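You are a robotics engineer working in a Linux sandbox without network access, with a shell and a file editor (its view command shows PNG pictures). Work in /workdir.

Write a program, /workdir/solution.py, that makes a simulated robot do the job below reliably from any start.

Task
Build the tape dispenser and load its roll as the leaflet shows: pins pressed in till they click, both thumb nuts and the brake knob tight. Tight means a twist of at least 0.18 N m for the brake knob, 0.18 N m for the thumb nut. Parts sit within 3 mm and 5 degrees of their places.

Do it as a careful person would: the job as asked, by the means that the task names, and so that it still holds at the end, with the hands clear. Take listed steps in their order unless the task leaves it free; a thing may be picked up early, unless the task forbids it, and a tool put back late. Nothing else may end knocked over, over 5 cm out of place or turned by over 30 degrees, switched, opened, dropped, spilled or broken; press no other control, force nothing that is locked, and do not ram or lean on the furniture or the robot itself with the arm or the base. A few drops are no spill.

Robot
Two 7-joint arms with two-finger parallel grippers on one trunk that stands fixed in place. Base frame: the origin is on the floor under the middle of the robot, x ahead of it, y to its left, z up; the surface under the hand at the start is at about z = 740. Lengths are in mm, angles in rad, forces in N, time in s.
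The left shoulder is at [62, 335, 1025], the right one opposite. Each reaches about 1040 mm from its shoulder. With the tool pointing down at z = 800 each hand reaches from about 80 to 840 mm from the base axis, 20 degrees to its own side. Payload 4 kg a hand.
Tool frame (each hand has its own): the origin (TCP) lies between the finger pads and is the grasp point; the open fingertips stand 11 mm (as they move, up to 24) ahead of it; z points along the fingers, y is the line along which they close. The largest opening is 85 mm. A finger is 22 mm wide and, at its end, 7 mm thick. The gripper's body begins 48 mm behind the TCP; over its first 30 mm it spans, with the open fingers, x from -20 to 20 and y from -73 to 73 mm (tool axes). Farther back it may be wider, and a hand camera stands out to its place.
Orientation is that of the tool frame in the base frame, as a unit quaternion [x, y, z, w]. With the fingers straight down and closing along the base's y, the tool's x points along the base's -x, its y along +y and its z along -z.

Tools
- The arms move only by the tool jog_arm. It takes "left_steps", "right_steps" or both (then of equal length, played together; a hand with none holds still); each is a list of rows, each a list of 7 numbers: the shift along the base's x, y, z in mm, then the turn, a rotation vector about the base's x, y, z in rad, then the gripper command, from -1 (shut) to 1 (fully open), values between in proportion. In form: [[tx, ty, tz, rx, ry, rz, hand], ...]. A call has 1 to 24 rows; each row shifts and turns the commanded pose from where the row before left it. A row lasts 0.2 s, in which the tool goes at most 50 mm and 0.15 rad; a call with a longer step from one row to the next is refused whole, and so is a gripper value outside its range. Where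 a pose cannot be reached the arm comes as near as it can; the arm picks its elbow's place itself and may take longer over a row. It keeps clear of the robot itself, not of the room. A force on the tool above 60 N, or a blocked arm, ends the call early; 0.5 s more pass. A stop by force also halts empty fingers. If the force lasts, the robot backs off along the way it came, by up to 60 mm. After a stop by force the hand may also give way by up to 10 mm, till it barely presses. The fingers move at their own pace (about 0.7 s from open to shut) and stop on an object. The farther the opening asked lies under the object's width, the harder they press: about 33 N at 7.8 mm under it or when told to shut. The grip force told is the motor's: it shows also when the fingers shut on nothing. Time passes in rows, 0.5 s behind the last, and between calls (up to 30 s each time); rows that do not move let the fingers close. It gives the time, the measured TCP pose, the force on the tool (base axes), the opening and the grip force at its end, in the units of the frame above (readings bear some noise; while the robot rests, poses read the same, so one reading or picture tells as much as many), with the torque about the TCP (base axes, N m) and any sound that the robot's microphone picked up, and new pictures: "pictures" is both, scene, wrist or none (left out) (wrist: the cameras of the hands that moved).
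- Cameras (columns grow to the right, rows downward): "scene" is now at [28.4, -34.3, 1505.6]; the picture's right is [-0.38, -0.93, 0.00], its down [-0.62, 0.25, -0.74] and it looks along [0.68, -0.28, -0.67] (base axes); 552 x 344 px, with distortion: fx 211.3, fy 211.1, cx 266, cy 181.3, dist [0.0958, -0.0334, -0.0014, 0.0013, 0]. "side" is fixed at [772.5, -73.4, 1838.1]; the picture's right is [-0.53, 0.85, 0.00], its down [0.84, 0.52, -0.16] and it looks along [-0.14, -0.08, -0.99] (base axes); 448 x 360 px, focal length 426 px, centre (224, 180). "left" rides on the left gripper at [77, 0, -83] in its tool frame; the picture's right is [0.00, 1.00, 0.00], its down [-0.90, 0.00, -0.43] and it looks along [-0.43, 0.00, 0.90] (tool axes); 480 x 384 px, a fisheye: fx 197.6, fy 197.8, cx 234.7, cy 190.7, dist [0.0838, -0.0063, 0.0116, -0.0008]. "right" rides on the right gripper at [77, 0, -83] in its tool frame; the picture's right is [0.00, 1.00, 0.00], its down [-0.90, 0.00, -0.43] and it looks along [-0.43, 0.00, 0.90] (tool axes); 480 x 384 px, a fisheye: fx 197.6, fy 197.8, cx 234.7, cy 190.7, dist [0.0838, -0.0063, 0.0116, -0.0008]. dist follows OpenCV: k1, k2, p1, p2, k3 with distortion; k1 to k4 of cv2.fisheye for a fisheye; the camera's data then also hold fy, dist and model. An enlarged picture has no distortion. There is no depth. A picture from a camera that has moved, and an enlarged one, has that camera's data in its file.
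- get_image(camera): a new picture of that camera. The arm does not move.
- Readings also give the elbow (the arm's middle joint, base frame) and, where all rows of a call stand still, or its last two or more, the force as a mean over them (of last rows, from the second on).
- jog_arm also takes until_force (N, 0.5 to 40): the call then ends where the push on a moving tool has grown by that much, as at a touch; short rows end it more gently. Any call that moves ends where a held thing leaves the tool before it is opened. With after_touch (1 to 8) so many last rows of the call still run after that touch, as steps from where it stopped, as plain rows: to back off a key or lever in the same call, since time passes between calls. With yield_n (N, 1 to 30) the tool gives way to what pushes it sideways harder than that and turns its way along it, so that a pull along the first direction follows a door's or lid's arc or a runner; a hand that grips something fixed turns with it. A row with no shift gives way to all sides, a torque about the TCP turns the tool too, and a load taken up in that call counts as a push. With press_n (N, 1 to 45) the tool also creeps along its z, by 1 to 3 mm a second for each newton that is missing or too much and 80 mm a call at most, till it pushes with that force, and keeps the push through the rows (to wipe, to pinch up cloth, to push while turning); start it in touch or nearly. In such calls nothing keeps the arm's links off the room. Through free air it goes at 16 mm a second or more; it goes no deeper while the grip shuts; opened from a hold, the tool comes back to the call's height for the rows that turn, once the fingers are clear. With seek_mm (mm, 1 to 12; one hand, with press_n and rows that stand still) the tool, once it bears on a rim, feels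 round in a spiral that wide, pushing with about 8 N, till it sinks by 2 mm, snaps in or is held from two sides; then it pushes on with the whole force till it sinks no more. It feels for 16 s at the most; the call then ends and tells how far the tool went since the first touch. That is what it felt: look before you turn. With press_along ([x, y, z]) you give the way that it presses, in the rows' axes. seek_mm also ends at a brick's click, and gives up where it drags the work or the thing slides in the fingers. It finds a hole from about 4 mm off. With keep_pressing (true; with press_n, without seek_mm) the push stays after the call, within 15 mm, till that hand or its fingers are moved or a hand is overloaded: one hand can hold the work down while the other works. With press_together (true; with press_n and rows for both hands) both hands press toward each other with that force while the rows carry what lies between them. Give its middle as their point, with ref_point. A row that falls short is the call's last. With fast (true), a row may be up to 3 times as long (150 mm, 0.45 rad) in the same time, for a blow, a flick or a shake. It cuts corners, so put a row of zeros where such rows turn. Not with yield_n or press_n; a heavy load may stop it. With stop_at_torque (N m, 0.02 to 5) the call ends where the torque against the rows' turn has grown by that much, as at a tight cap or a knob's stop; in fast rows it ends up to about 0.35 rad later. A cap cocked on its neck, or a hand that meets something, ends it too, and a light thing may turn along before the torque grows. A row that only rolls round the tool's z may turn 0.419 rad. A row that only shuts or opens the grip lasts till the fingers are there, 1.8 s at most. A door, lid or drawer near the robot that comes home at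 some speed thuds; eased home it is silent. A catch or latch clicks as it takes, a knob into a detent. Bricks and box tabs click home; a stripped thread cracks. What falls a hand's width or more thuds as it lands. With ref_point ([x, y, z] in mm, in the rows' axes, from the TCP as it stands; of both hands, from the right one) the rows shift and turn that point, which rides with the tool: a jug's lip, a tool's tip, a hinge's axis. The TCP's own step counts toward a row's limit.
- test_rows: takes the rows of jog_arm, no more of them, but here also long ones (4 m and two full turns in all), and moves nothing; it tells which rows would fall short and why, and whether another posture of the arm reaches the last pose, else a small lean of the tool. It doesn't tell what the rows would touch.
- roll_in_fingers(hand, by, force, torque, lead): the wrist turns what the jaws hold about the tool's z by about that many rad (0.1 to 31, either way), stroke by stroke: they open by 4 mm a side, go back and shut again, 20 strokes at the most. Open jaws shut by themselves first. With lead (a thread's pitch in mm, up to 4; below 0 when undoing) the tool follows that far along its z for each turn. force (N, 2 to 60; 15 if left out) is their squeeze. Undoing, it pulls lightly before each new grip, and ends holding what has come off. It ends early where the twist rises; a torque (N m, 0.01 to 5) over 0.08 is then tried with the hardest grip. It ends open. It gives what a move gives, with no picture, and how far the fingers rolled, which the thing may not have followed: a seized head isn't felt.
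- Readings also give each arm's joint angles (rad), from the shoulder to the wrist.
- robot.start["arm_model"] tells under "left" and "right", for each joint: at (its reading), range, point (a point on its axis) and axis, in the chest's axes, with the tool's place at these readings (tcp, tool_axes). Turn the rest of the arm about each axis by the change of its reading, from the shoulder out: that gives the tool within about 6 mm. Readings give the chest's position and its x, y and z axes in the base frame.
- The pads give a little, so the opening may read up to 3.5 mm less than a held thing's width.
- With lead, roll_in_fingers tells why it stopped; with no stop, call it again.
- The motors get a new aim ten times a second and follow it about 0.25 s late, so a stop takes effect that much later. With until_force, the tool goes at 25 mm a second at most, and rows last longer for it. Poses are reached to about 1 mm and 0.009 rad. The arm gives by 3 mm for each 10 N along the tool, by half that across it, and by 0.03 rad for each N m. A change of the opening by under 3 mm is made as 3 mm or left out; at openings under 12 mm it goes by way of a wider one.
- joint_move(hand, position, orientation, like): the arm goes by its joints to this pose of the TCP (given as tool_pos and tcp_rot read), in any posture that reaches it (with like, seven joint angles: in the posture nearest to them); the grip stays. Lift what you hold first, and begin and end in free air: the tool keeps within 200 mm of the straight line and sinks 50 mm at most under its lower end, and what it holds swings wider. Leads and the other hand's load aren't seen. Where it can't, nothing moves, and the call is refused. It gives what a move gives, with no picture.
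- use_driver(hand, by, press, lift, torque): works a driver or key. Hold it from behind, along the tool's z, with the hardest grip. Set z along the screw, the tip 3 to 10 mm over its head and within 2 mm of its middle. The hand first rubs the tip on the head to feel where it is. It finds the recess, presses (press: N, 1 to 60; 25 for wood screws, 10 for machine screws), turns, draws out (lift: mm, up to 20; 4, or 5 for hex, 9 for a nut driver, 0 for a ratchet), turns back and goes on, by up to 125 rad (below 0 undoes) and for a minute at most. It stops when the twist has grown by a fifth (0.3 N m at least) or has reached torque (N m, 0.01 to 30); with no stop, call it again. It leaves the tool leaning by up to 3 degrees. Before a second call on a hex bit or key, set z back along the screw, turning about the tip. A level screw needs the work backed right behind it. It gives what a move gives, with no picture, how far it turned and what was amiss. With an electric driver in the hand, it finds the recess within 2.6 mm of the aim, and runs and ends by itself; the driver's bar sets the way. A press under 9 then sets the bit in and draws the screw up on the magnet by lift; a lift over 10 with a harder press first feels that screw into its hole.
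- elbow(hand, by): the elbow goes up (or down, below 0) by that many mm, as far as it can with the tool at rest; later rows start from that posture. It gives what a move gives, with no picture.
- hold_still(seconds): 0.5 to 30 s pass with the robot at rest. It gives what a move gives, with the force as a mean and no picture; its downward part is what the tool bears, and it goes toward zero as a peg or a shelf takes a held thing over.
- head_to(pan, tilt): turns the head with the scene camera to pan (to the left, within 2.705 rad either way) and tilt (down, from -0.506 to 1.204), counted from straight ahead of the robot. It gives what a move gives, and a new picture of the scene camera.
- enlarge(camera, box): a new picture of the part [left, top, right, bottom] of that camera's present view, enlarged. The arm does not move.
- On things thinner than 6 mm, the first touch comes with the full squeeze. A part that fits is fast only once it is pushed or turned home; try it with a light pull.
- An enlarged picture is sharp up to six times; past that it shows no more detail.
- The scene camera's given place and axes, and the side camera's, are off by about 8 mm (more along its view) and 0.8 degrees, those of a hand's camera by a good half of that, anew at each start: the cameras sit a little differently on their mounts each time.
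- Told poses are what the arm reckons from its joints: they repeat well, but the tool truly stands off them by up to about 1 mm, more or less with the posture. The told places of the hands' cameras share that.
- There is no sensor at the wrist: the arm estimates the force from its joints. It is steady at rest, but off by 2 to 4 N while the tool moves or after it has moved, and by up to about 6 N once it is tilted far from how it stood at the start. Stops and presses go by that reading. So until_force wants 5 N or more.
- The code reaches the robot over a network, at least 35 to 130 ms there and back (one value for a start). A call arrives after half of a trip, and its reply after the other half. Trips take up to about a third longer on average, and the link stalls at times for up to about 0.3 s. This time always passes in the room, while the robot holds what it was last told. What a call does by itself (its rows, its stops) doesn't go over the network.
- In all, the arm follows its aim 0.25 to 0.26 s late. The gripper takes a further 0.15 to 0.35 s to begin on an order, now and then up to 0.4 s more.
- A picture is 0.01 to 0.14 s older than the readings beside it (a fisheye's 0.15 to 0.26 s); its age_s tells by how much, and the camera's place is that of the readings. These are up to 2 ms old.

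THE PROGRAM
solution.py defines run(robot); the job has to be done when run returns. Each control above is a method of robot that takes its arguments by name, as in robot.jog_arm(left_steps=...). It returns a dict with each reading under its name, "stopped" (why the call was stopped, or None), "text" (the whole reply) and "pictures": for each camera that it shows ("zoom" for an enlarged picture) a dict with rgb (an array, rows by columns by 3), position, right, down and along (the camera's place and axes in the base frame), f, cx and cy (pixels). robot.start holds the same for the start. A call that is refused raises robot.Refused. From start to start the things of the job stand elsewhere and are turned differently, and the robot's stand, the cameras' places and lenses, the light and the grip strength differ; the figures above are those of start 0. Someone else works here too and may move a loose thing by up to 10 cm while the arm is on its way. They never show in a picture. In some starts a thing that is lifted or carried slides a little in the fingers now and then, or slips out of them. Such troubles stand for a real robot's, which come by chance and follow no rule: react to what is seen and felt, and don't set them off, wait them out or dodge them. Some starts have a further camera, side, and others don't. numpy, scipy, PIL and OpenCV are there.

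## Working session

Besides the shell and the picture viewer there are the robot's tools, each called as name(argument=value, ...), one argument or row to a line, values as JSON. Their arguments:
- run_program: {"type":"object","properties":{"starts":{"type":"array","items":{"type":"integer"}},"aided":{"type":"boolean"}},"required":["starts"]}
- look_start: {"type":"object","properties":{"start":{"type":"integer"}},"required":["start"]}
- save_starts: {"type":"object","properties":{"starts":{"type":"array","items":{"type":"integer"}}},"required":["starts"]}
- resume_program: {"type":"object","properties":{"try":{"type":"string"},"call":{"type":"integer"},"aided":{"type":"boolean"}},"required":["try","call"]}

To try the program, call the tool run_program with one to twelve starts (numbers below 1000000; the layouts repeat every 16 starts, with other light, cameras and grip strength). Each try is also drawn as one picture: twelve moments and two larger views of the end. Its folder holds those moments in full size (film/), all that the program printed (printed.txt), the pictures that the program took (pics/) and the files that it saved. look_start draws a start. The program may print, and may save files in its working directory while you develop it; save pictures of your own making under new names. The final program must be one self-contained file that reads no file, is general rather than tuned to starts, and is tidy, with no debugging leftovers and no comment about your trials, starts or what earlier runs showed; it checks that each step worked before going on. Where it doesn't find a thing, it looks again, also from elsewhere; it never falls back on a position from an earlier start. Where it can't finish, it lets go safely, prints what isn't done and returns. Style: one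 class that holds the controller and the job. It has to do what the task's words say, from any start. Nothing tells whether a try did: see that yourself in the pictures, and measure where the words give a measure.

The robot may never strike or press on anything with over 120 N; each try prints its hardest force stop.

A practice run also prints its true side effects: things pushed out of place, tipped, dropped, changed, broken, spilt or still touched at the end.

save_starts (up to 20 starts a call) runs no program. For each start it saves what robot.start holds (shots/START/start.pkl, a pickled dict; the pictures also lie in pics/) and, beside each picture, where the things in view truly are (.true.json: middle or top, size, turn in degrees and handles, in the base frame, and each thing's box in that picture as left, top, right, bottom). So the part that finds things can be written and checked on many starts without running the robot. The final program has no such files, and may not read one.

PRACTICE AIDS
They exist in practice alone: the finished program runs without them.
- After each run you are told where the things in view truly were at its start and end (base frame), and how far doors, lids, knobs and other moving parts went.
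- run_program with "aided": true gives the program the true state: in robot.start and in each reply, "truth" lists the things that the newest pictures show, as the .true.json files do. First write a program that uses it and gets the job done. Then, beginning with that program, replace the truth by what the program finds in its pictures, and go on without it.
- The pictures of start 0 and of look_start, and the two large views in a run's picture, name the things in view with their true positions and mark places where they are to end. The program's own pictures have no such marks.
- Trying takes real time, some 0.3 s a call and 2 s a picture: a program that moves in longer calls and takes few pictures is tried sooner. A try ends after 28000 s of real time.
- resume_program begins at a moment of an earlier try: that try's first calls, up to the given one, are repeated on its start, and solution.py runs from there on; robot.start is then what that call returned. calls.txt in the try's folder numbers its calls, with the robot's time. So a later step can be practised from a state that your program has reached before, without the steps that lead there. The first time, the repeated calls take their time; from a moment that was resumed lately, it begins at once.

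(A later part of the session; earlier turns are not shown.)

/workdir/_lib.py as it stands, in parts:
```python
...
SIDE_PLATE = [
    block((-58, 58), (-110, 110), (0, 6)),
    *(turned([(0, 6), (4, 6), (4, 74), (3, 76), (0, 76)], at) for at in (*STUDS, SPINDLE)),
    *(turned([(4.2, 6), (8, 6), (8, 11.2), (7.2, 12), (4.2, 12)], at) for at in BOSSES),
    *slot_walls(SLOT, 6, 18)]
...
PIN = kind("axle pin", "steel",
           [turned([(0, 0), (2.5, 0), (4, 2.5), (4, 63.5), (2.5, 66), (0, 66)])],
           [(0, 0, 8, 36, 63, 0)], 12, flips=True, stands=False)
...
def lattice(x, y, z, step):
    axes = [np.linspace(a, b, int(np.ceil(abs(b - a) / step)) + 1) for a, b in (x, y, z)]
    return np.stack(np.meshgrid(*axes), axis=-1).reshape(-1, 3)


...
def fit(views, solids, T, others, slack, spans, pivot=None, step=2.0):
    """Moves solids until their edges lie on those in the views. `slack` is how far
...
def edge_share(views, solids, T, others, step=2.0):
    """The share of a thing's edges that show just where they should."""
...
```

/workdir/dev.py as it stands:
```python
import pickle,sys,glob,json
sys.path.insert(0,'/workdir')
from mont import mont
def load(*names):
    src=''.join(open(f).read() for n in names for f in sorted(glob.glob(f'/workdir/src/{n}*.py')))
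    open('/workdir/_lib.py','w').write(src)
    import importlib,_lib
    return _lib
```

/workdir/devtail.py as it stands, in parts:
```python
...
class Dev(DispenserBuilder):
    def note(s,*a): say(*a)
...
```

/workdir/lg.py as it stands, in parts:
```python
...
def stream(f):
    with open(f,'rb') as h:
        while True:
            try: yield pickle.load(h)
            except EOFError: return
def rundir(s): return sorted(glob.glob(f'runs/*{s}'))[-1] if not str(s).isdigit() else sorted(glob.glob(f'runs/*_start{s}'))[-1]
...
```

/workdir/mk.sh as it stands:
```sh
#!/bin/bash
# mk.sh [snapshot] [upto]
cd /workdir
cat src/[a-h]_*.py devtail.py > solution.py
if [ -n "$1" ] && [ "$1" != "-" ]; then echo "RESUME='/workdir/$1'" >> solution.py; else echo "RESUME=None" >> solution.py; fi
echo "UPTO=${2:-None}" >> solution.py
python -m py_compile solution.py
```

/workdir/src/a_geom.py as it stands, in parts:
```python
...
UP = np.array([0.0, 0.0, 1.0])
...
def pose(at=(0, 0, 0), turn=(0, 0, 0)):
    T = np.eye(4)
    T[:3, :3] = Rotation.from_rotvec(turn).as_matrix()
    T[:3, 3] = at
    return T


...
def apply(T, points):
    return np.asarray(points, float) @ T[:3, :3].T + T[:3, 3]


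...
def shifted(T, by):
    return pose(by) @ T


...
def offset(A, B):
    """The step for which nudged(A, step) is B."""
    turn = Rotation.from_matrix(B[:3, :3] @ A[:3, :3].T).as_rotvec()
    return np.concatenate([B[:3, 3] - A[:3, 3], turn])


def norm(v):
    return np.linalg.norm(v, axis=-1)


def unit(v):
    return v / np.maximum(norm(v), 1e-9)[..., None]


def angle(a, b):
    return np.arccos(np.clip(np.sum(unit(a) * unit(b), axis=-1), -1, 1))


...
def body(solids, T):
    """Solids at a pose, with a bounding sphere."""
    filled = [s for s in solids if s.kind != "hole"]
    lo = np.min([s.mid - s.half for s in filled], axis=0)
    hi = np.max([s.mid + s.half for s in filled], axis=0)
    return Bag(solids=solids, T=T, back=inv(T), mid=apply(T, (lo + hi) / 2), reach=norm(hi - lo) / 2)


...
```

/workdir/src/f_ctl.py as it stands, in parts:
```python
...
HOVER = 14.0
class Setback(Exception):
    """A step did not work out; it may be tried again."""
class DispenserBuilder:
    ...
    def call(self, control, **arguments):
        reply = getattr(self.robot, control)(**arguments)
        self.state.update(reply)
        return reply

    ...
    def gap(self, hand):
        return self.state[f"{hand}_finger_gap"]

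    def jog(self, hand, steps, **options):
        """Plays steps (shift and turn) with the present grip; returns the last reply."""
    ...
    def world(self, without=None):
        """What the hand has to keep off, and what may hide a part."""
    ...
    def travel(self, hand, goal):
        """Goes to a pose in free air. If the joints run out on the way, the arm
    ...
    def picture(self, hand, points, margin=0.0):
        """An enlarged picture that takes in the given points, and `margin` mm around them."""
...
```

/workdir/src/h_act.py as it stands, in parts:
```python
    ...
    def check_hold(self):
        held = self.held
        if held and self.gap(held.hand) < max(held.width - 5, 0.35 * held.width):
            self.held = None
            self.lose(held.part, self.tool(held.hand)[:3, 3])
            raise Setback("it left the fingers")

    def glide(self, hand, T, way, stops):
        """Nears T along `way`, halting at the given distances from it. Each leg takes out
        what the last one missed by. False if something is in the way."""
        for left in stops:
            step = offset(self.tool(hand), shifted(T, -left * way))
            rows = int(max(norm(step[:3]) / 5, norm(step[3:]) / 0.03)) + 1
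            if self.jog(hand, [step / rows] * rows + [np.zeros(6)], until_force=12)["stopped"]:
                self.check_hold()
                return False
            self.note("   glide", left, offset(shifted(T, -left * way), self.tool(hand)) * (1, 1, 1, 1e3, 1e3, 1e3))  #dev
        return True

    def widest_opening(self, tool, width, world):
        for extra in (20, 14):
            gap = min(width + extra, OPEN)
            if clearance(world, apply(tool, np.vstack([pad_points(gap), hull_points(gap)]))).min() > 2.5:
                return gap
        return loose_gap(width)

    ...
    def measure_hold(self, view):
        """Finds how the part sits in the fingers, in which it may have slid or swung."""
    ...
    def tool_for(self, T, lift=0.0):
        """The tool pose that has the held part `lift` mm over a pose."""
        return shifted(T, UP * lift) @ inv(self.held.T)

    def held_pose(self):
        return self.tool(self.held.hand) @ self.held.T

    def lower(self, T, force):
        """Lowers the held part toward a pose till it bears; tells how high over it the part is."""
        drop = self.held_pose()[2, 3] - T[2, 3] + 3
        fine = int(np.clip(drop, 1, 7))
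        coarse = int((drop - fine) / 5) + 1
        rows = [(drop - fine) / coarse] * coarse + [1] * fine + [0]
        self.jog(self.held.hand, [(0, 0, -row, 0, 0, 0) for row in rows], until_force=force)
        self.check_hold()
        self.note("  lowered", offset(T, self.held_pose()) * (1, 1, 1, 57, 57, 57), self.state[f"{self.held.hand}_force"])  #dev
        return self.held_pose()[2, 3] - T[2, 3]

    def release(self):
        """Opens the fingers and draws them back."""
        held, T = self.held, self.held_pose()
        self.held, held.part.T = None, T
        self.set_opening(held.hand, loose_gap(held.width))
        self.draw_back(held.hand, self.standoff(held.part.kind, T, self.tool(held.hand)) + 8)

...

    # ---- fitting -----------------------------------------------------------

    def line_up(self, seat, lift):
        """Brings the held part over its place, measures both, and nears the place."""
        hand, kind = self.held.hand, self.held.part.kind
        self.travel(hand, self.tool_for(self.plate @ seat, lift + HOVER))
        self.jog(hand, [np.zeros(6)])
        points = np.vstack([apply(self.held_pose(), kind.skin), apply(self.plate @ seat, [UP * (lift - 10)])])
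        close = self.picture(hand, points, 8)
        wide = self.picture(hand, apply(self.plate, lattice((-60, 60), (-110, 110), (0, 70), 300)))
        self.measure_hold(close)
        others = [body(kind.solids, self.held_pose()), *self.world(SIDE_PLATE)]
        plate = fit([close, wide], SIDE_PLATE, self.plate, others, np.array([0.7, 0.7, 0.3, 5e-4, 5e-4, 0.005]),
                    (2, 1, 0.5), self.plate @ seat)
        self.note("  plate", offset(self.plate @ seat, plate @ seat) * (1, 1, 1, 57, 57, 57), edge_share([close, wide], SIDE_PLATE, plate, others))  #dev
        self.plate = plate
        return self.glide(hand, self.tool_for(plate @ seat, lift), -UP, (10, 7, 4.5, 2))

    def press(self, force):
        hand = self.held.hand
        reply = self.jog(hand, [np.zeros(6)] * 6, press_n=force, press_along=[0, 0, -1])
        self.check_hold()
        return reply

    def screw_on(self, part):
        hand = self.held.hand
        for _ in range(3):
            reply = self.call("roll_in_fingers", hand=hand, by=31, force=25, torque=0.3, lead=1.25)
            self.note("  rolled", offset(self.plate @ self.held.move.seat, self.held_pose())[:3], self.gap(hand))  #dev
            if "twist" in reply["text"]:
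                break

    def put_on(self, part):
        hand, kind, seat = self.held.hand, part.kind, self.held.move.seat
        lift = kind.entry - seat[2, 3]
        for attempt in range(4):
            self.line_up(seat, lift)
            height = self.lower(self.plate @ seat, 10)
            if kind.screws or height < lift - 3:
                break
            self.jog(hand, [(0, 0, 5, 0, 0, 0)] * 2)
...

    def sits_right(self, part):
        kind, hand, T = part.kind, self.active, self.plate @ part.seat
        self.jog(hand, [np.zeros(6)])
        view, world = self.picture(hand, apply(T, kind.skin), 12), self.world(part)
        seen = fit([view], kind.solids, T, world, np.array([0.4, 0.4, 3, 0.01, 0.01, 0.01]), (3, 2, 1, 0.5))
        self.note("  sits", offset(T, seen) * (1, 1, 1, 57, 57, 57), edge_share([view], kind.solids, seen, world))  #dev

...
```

View /workdir/pics/a.png

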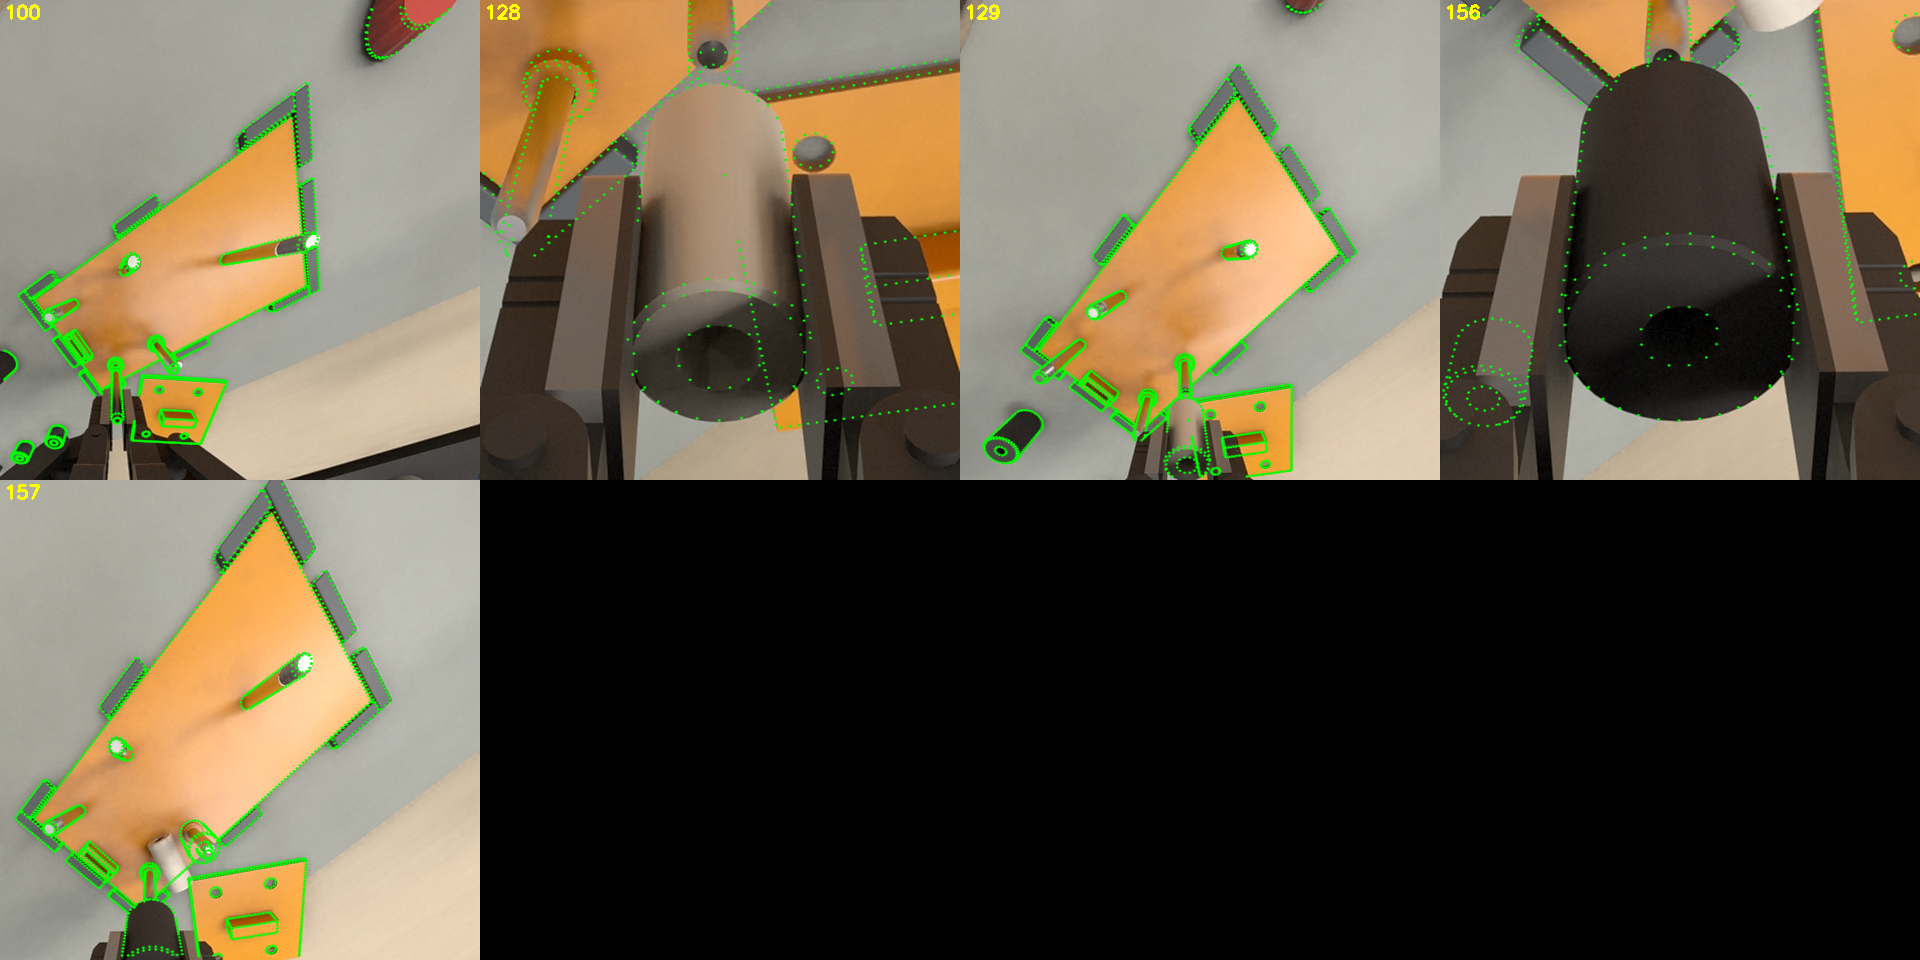

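```bash
cd /workdir && python - <<'E'
import re
p='src/a_geom.py'; s=open(p).read()
s=s.replace('''def angle(a, b):''','''def shortened(v, by):
    return unit(v) * max(norm(v) - by, 0)


def angle(a, b):''')
open(p,'w').write(s)
p='src/h_act.py'; s=open(p).read()
a=s.index('    def glide('); b=s.index('    def widest_opening')
s=s[:a]+'''    def glide(self, hand, T, way, stops, force=12):
        """Nears T along `way`, halting at the given distances from it. Each leg takes out what the
        last one missed by, less the play of the joints. False if something is in the way."""
        point = self.held.T[:3, 3] if self.held else np.zeros(3)
        for left in stops:
            tool = self.tool(hand)
            turn = shortened(offset(tool, T)[3:], 0.004)
            miss = apply(T, point) - apply(tool, point)
            shift = (shortened(miss - (miss @ way) * way, 0.3) + (miss @ way - left) * way
                     - np.cross(turn, tool[:3, :3] @ point))
            rows = int(max(norm(shift) / 5, norm(turn) / 0.03)) + 1
            reply = self.jog(hand, [np.append(shift, turn) / rows] * rows + [np.zeros(6)], until_force=force)
            self.note("   glide", left, offset(shifted(T, -left * way) @ pose(point), self.tool(hand) @ pose(point)) * (1, 1, 1, 1e3, 1e3, 1e3), self.state[f"{hand}_force"])  #dev
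            if reply["stopped"]:
                self.check_hold()
                return False
        return True

'''+s[b:]
a=s.index('    def lower('); b=s.index('    def release')
s=s[:a]+'''    def height_over(self, T):
        return self.held_pose()[2, 3] - T[2, 3]

    def lower(self, T, force, beyond=3.0):
        """Lowers the held part toward a pose, and a little beyond, till it bears."""
        drop = self.height_over(T) + beyond
        fine = int(np.clip(drop, 1, 4 + beyond))
        coarse = int((drop - fine) / 5) + 1
        rows = [(drop - fine) / coarse] * coarse + [1] * fine + [0]
        reply = self.jog(self.held.hand, [(0, 0, -row, 0, 0, 0) for row in rows], until_force=force)
        self.check_hold()
        self.note("  lowered", offset(T, self.held_pose()) * (1, 1, 1, 57, 57, 57), self.state[f"{self.held.hand}_force"])  #dev
        return reply

'''+s[b:]
a=s.index('    # ---- fitting'); b=s.index('    def sits_right')
s=s[:a]+'''    # ---- fitting -----------------------------------------------------------

    def line_up(self, seat, lift):
        """Brings the held part over its place and measures both; gives the place's pose."""
        hand, kind = self.held.hand, self.held.part.kind
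        self.travel(hand, self.tool_for(self.plate @ seat, lift + HOVER))
        self.jog(hand, [np.zeros(6)])
        points = np.vstack([apply(self.held_pose(), kind.skin), apply(self.plate @ seat, [UP * (lift - 10)])])
        close = self.picture(hand, points, 8)
        wide = self.picture(hand, apply(self.plate, lattice((-60, 60), (-110, 110), (0, 70), 300)))
        self.measure_hold(close)
        others = [body(kind.solids, self.held_pose()), *self.world(SIDE_PLATE)]
        plate = fit([close, wide], SIDE_PLATE, self.plate, others, np.array([0.7, 0.7, 0.3, 5e-4, 5e-4, 0.005]),
                    (2, 1, 0.5), self.plate @ seat)
        self.note("  plate", offset(self.plate @ seat, plate @ seat) * (1, 1, 1, 57, 57, 57), edge_share([close, wide], SIDE_PLATE, plate, others))  #dev
        self.plate = plate
        for pin in self.parts:
            if pin.kind is PIN and pin.done and norm((pin.goal - seat)[:2, 3]) < 1:
                T = plate @ pin.goal
                seen = fit([close, wide], PIN.solids, T, [others[0], *self.world(pin)],
                           np.array([0.2, 0.2, 0.2, 0.02, 0.02, 0.001]), (3, 2, 1, 0.5), T)
                aside = apply(seen, UP * PIN.height) - apply(T, UP * PIN.height)
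                self.note("  pin tip", aside)  #dev
                return shifted(plate @ seat, aside * (1, 1, 0))
        return plate @ seat

    def feel_in(self):
        """Feels round for the hole, bearing lightly on its rim."""
        self.jog(self.held.hand, [np.zeros(6)] * 2, press_n=10, press_along=[0, 0, -1], seek_mm=4)
        self.check_hold()

    def screw_on(self, part):
        hand = self.held.hand
        for _ in range(3):
            reply = self.call("roll_in_fingers", hand=hand, by=31, force=25, torque=0.3, lead=1.25)
            self.note("  rolled", offset(self.plate @ self.held.move.seat, self.held_pose())[:3], self.gap(hand))  #dev
            if "twist" in reply["text"]:
                break

    def put_on(self, part):
        hand, kind, seat = self.held.hand, part.kind, self.held.move.seat
        lift = kind.entry - seat[2, 3]
        mouth = self.line_up(seat, lift)
        self.glide(hand, self.tool_for(mouth, lift), -UP, (10, 6, 2))
        if kind.screws:
            self.lower(shifted(mouth, UP * (lift - 3)), 8)
            self.screw_on(part)
        else:
            inside = shifted(mouth, UP * (lift - 5))
            self.lower(inside, 14, 0)
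            if self.height_over(inside) > 2:
                self.feel_in()
                self.note("  felt", offset(inside, self.held_pose()) * (1, 1, 1, 57, 57, 57), self.state[f"{hand}_force"])  #dev
                if self.height_over(inside) > 2:
                    raise Setback("it did not go on")
            T = self.plate @ seat
            if kind is PIN:
                self.lower(T, 35, 6)
            else:
                self.glide(hand, self.tool_for(T), -UP, [h for h in (30, 6) if h < self.height_over(T) - 4], 15)
                self.lower(T, 10)
                if self.height_over(T) > 3:
                    raise Setback("it did not go down")
        self.release()
        part.seat = part.goal if kind.round else seat
        self.sits_right(part)

'''+s[b:]
open(p,'w').write(s)
E
./mk.sh - 8
```

```text
(no output)
```

run_program(
  starts=[3],
  aided=true,
)

```text
start 3: the program ran to its end; ended at 644 s after 290 calls; force stops 0; side effects: none; picture: runs/011_start3/film.png
truly, at the start (base frame, mm): brake washer middle [730.0, -295.0, 762.0], turned -90.0 degrees; roll hub middle [762.0, -522.0, 774.0], turned -93.0 degrees; new tape roll middle [481.0, -472.0, 776.0], turned -45.0 degrees; brake collar middle [506.0, -370.0, 758.0], turned 153.0 degrees; pressure roller middle [625.0, 90.0, 774.0], turned -105.0 degrees; guide roller middle [663.0, 133.0, 774.0], turned 61.0 degrees; tape wiper middle [510.0, 235.0, 777.0], turned -90.0 degrees; hand grip middle [732.0, 255.0, 778.0], turned -134.0 degrees; cheek plate middle [459.0, -47.0, 762.0], turned 55.0 degrees; brake knob middle [670.0, -264.0, 761.0], turned -112.0 degrees; axle pin middle [510.0, 105.0, 785.0], turned -90.0 degrees; thumb nut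 middle [687.0, -425.0, 759.0], turned 83.0 degrees; axle pin middle [510.0, 165.0, 785.0], turned -90.0 degrees; thumb nut middle [666.0, -477.0, 759.0], turned 156.0 degrees; side plate middle [600.0, -95.0, 790.0], turned -90.0 degrees; tape dispenser kit board middle [620.0, -95.0, 756.0], turned -90.0 degrees
truly, at the end (base frame, mm): brake washer middle [730.0, -295.0, 762.0], turned -90.0 degrees; roll hub middle [762.0, -522.0, 774.0], turned -93.0 degrees; new tape roll middle [481.0, -472.0, 776.0], turned -45.0 degrees; brake collar middle [506.0, -370.0, 758.0], turned 153.0 degrees; pressure roller middle [563.0, -17.0, 786.0], turned -120.0 degrees; guide roller middle [562.0, -65.0, 786.0], turned 31.0 degrees; tape wiper middle [599.0, 4.0, 783.0], turned -90.0 degrees; hand grip middle [637.0, -43.0, 784.0], turned 90.0 degrees; cheek plate middle [599.0, -38.0, 820.0], turned -90.0 degrees; brake knob middle [670.0, -264.0, 761.0], turned -112.0 degrees; axle pin middle [562.0, -65.0, 787.0], turned -106.0 degrees; thumb nut middle [687.0, -425.0, 759.0], turned 83.0 degrees; axle pin middle [563.0, -17.0, 787.0], turned -106.0 degrees; thumb nut middle [637.0, -15.0, 822.0], turned -175.0 degrees
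```

```bash
cd /workdir && grep -v '   glide' runs/011_start3/notes.txt | cut -c1-420
```

```text
== step 0 axle pin call 52 t=81.8 cpu=34
stored axle pin [-0.04  0.61  0.35  0.01 -0.01  0.  ] 0.74
  move left True 0.05 0.0 [ 0.    0.   67.97]
  hover [-0.66 -0.27  0.09 -0.01  0.   -0.  ] 0.86
  shut 8.0 8 [-0.21 -0.    0.47 -0.    0.    0.  ]
  in hand [ 0.21  0.07  0.17 -0.13  0.4  -0.  ] 0.74
  plate [-0.32  0.26  0.09 -0.01 -0.   -0.04] 0.88
  lowered [ 0.35 -0.3   1.74  0.06 -0.   -0.05] [-1.0, 0.6, 4.1]
  [76] jog_arm t=141.9 heard: snap
  lowered [ 0.8  -0.8   0.14 -0.02 -0.21 -0.05] [-1.4, 1.5, 12.8]
  sits [ 0.15  0.12 -1.56  0.23 -0.01 -0.  ] 0.93
== step 1 axle pin call 80 t=146.6 cpu=36
stored axle pin [-0.01  0.56 -0.2   0.01 -0.   -0.  ] 0.73
  move left True 0.05 0.0 [ 0.    0.   67.97]
  hover [-1.   -0.19  0.17 -0.   -0.   -0.  ] 0.88
  shut 7.6 8 [ 0.27  0.    0.01 -0.    0.   -0.  ]
  in hand [ 0.33 -0.05  0.03 -0.01  0.39  0.  ] 0.71
  plate [ 0.28 -0.27 -0.13 -0.   -0.   -0.04] 0.87
  lowered [ 0.61 -0.18  1.76 -0.2  -0.12 -0.  ] [-0.6, 0.1, 5.8]
  [104] jog_arm t=180.7 heard: snap
  lowered [ 1.73 -0.78 -0.64 -0.37 -0.31 -0.  ] [-1.2, 0.0, 13.5]
  sits [ 0.21  0.17 -3.01  0.09  0.24 -0.  ] 0.91
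== step 2 guide roller call 108 t=184.7 cpu=37
inspected guide roller [-10.82 -12.95  -1.54] 0.65 0.0
  move left True 0.13 0.0 [ 0.    0.   47.84]
  hover [ 0.16  0.65  0.04  0.   -0.   -0.  ] 0.84
  shut 19.2 20 [ 0.32 -0.   -0.53 -0.   -0.   -0.  ]
  in hand [-0.09 -0.14 -0.21  0.14  0.12 -0.  ] 0.91
  plate [-0.02  0.25 -0.2  -0.   -0.    0.12] 0.88
  pin tip [ 0.36 -0.4  -0.01]
  lowered [ 0.04 -0.12  0.19 -0.07 -0.28 -0.13] [-0.6, -0.1, 1.4]
  lowered [ 0.32 -0.66 -0.01  0.02 -0.07  0.12] [-1.0, 1.0, 6.0]
  sits [ 0.38 -0.66 -0.12 -0.09 -0.16 -0.  ] 0.9
== step 3 pressure roller call 138 t=225.8 cpu=40
inspected pressure roller [-1.09 -0.56  0.44] 0.76 0.01
  move left True 0.03 0.0 [ 0.   0.  47.4]
  hover [ 0.09  0.71  0.04  0.   -0.    0.  ] 0.92
  shut 26.8 28 [-0.34 -0.   -0.01  0.   -0.   -0.  ]
  in hand [-0.24  0.    0.29 -0.07 -0.02 -0.  ] 0.91
  plate [-0.04  0.08  0.02 -0.01 -0.   -0.07] 0.89
  pin tip [ 1.2   0.32 -0.01]
  lowered [-0.15 -0.33  0.43  0.08  0.02  0.2 ] [0.5, -0.2, 2.9]
  lowered [0.35 0.49 0.03 0.08 0.02 0.2 ] [-0.5, 0.4, 5.1]
  sits [ 0.37  0.31  0.    0.06 -0.04  0.  ] 0.92
== step 4 hand grip call 168 t=265.4 cpu=43
inspected hand grip [-1.2  -0.65  1.9 ] 0.81 0.03
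  move left True 0.19 0.0 [-0.    0.   58.15]
  hover [-0.14 -0.05 -0.45  0.   -0.    0.  ] 0.96
  shut 24.0 24 [ 0.2  -0.   -0.83  0.   -0.   -0.  ]
  in hand [-0.33  0.25 -0.22 -0.43 -0.32  0.08] 0.91
  plate [ 0.7  -0.08  0.18  0.02  0.02 -0.1 ] 0.77
  lowered [ 0.06  0.2  -0.42 -0.3  -0.15 -0.17] [0.4, 0.5, 1.2]
  lowered [ 0.55 -0.4  -0.82  0.18 -0.15  0.31] [0.8, -0.6, 2.4]
  sits [ 0.57 -0.28 -0.97  0.33 -0.2   0.36] 0.97
== step 5 tape wiper call 199 t=311.4 cpu=47
stored tape wiper [-0.53  0.16 -0.02  0.01 -0.    0.01] 0.76
  move left True 0.06 0.0 [ 0.    0.   56.38]
  hover [ 0.2  -0.21 -0.02 -0.   -0.   -0.01] 0.95
  shut 4.0 4 [-0.51  0.   -0.8   0.    0.   -0.  ]
  in hand [-0.04  0.04 -0.53 -0.09  0.2  -0.09] 0.82
  plate [-0.62 -0.17 -0.17  0.02 -0.01  0.1 ] 0.8
  lowered [ 0.06 -0.09  0.26 -0.11 -0.2   0.17] [0.7, 0.9, 1.1]
  lowered [ 0.07  0.11 -0.34 -0.11 -0.31  0.17] [-0.3, 1.2, 6.3]
  sits [-0.01  0.2   0.19  0.03 -0.1   0.23] 0.97
== step 6 cheek plate call 227 t=350.4 cpu=49
inspected cheek plate [-0.37  0.75  0.98] 0.88 0.03
  move left True 0.49 7.5 [ 0.   -2.02 29.37]
  hover [-0.22 -0.32 -0.07  0.01 -0.   -0.  ] 0.85
  shut 12.0 12 [ 0.14  0.   -0.92  0.    0.    0.  ]
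  in hand [ 0.04 -0.89  0.08  1.09  1.68  0.54] 0.53
  plate [ 0.24 -0.01  0.1  -0.    0.   -0.09] 0.95
  lowered [-0.22 -0.39  0.43 -0.26 -0.25 -0.09] [1.3, 0.6, 1.4]
  [254] jog_arm t=402.2 stopped in row 9 (left hand): the force on the tool changed by as much as was asked; the commanded pose now lies on the row's line, as far along as the tool got
  lowered [-0.13 -0.47  1.92 -0.42 -0.41 -0.1 ] [0.8, 1.1, 2.2]
  sits [ 1.04  0.36 -1.38 -0.77 -0.89  0.64] 0.74
== step 7 thumb nut call 258 t=405.8 cpu=60
inspected thumb nut [-0.12  0.03  0.96] 0.78 0.0
  move right True 0.46 0.0 [ 0.    0.   28.83]
  hover [ 0.1   0.06 -0.07 -0.    0.    0.  ] 0.81
  shut 24.8 24.5 [ 0.18 -0.    0.35 -0.    0.    0.  ]
  in hand [-0.04  0.06 -0.02 -0.02 -0.29 -0.  ] 0.84
  plate [ 0.76 -0.48 -0.22  0.01  0.01 -0.12] 0.65
  lowered [ 0.23  0.46 -2.3   0.05  0.22  0.17] [0.3, 0.8, 0.6]
  [283] roll_in_fingers t=511.2 fingers rolled: 15.533 | strokes: 6
  rolled [0.89 1.16 6.1 ] 37.6
  [284] roll_in_fingers t=572.3 fingers rolled: 12.566 | strokes: 5
  rolled [0.06 0.41 4.9 ] 37.6
  [285] roll_in_fingers t=636.9 fingers rolled: 9.652 | strokes: 6 | stopped: the twist at the wrist rose to the torque asked for
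  rolled [ 0.18 -0.47  4.11] 37.6
  sits [ 0.08 -0.29 -0.21  0.06  0.1  -0.  ] 0.83
== step 8 thumb nut call 289 t=640.5 cpu=64
```

View /workdir/runs/011_start3/film.png

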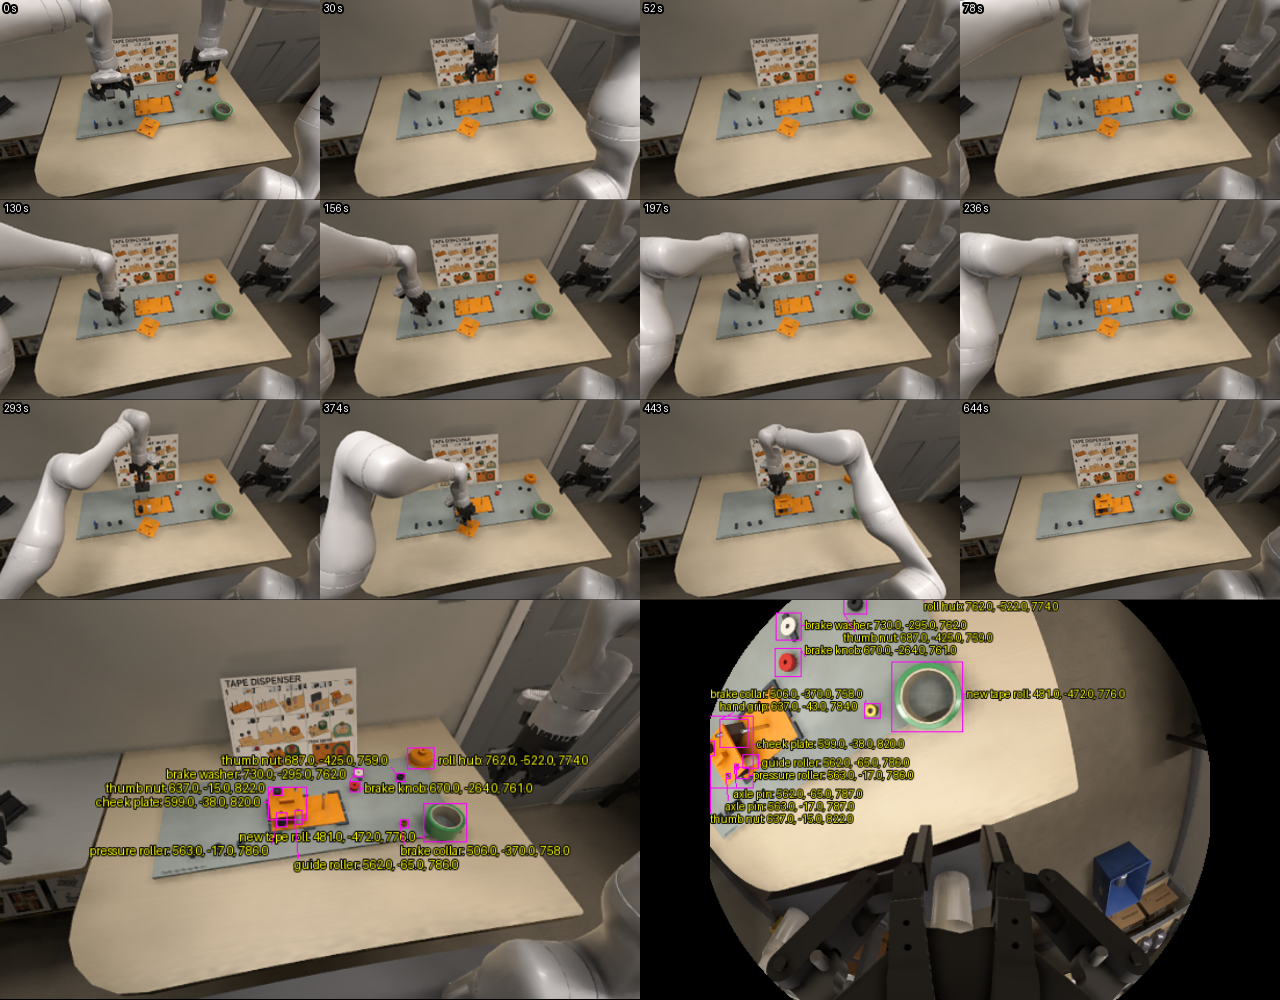

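```bash
cd /workdir && ls -la --time-style=full-iso runs/011_start3 | awk '{print $5,$7,$9}' && rm -f pics/a.png && OMP_NUM_THREADS=1 python lg.py 3 228 290 && ./mk.sh runs/011_start3/snap8.pkl && python - <<'E'
from lg import *
L=list(stream(rundir(3)+'/log.pkl'))
for i in (282,283,284,285): print(i,L[i][1] if i>282 else '', [l for l in L[i][2]['text'].split('\n') if l.startswith('right')])
E
```

```text
  
4096 19:04:30.747076077 .
4096 18:45:41.615022097 ..
5669 00:00:00.000000000 calls.txt
4096 19:04:30.719076076 film
1373712 00:00:00.000000000 film.png
19711247 19:04:18.095269406 log.pkl
9123 19:04:15.579075352 notes.txt
4096 19:04:15.401861432 pics
0 18:45:41.888526451 printed.txt
1120503 18:47:17.553578433 snap0.pkl
1120791 18:48:32.380935024 snap1.pkl
1120795 18:49:49.191501080 snap2.pkl
1120799 18:50:47.825814632 snap3.pkl
1120801 18:51:43.794876642 snap4.pkl
1120968 18:52:50.183658409 snap5.pkl
1121113 18:53:41.067045018 snap6.pkl
1121444 18:55:08.945142550 snap7.pkl
1121658 19:04:15.583781754 snap8.pkl
79307 18:45:41.622637365 solution.py
17748755 19:04:15.507075348 views.pkl
282  ['right_tool_pos: [636.0, -14.3, 851.0]', 'right_tcp_rot: [0.965, 0.261, 0.001, -0.002]', 'right_force: [0.3, 0.8, 0.6]', 'right_moment: [-0.1, 0.01, -0.08]', 'right_finger_gap: 24.8', 'right_finger_force: 39.6', 'right_joint angles: [0.356, 1.038, -0.407, 0.85, 0.358, 1.304, -0.14]', 'right_elbow: [401.0, -209.0, 1239.9]', "right joints allow a turn about the tool's z of: [3.316, -3.491]"]
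283 {'hand': 'right', 'by': 31, 'force': 25, 'torque': 0.3, 'lead': 1.25} ['right_tool_pos: [636.2, -13.8, 849.4]', 'right_tcp_rot: [-0.346, 0.938, -0.002, 0.002]', 'right_force: [-0.8, 0.5, 0.4]', 'right_mean force: [-0.77, 0.53, 0.3]', 'right_moment: [0.0, -0.1, -0.08]', 'right_finger_gap: 37.6', 'right_finger_force: 0.2', 'right_joint angles: [0.667, 1.023, 0.456, 0.874, -0.394, 1.309, -2.747]', 'right_elbow: [347.2, -111.0, 1240.8]']
284 {'hand': 'right', 'by': 31, 'force': 25, 'torque': 0.3, 'lead': 1.25} ['right_tool_pos: [635.7, -14.3, 848.2]', 'right_tcp_rot: [-0.342, 0.94, -0.004, -0.005]', 'right_force: [-0.7, 2.1, 0.5]', 'right_mean force: [-0.8, 1.96, 0.51]', 'right_moment: [-0.1, -0.03, -0.05]', 'right_finger_gap: 37.6', 'right_finger_force: 0.1', 'right_joint angles: [0.674, 1.04, 0.49, 0.85, -0.422, 1.34, -2.747]', 'right_elbow: [349.0, -106.9, 1234.7]']
285 {'hand': 'right', 'by': 31, 'force': 25, 'torque': 0.3, 'lead': 1.25} ['right_tool_pos: [636.0, -14.8, 847.4]', 'right_tcp_rot: [0.986, 0.166, -0.001, 0.006]', 'right_force: [0.0, 0.3, 0.4]', 'right_mean force: [0.09, 0.38, 0.41]', 'right_moment: [0.07, 0.09, 0.01]', 'right_finger_gap: 37.6', 'right_finger_force: 0.1', 'right_joint angles: [0.487, 1.016, -0.051, 0.846, 0.058, 1.286, -0.195]', 'right_elbow: [379.0, -168.0, 1247.2]']
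```

View /workdir/pics/a.png

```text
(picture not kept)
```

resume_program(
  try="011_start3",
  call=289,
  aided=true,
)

```text
start 3: the program ran to its end; ended at 1307 s after 179 calls; force stops 0; side effects: none; picture: runs/012_start3/film.png
truly, at the start (base frame, mm): brake washer middle [730.0, -295.0, 762.0], turned -90.0 degrees; roll hub middle [762.0, -522.0, 774.0], turned -93.0 degrees; new tape roll middle [481.0, -472.0, 776.0], turned -45.0 degrees; brake collar middle [506.0, -370.0, 758.0], turned 153.0 degrees; pressure roller middle [625.0, 90.0, 774.0], turned -105.0 degrees; guide roller middle [663.0, 133.0, 774.0], turned 61.0 degrees; tape wiper middle [510.0, 235.0, 777.0], turned -90.0 degrees; hand grip middle [732.0, 255.0, 778.0], turned -134.0 degrees; cheek plate middle [459.0, -47.0, 762.0], turned 55.0 degrees; brake knob middle [670.0, -264.0, 761.0], turned -112.0 degrees; axle pin middle [510.0, 105.0, 785.0], turned -90.0 degrees; thumb nut middle [687.0, -425.0, 759.0], turned 83.0 degrees; axle pin middle [510.0, 165.0, 785.0], turned -90.0 degrees; thumb nut middle [666.0, -477.0, 759.0], turned 156.0 degrees; side plate middle [600.0, -95.0, 790.0], turned -90.0 degrees; tape dispenser kit board middle [620.0, -95.0, 756.0], turned -90.0 degrees
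truly, at the end (base frame, mm): brake washer middle [599.0, -147.0, 760.0], turned -75.0 degrees; roll hub middle [600.0, -147.0, 784.0], turned -53.0 degrees; new tape roll middle [600.0, -147.0, 789.0], turned 0.0 degrees; brake collar middle [600.0, -147.0, 812.0], turned 168.0 degrees; pressure roller middle [563.0, -17.0, 786.0], turned -120.0 degrees; guide roller middle [562.0, -65.0, 786.0], turned 31.0 degrees; tape wiper middle [599.0, 4.0, 783.0], turned -90.0 degrees; hand grip middle [636.0, -43.0, 784.0], turned 90.0 degrees; cheek plate middle [598.0, -38.0, 820.0], turned -90.0 degrees; brake knob middle [599.0, -147.0, 827.0], turned -107.0 degrees; axle pin middle [562.0, -65.0, 787.0], turned -105.0 degrees; thumb nut middle [636.0, -69.0, 822.0], turned 114.0 degrees; axle pin middle [562.0, -17.0, 787.0], turned -105.0 degrees; thumb nut middle [636.0, -15.0, 822.0], turned -175.0 degrees
```

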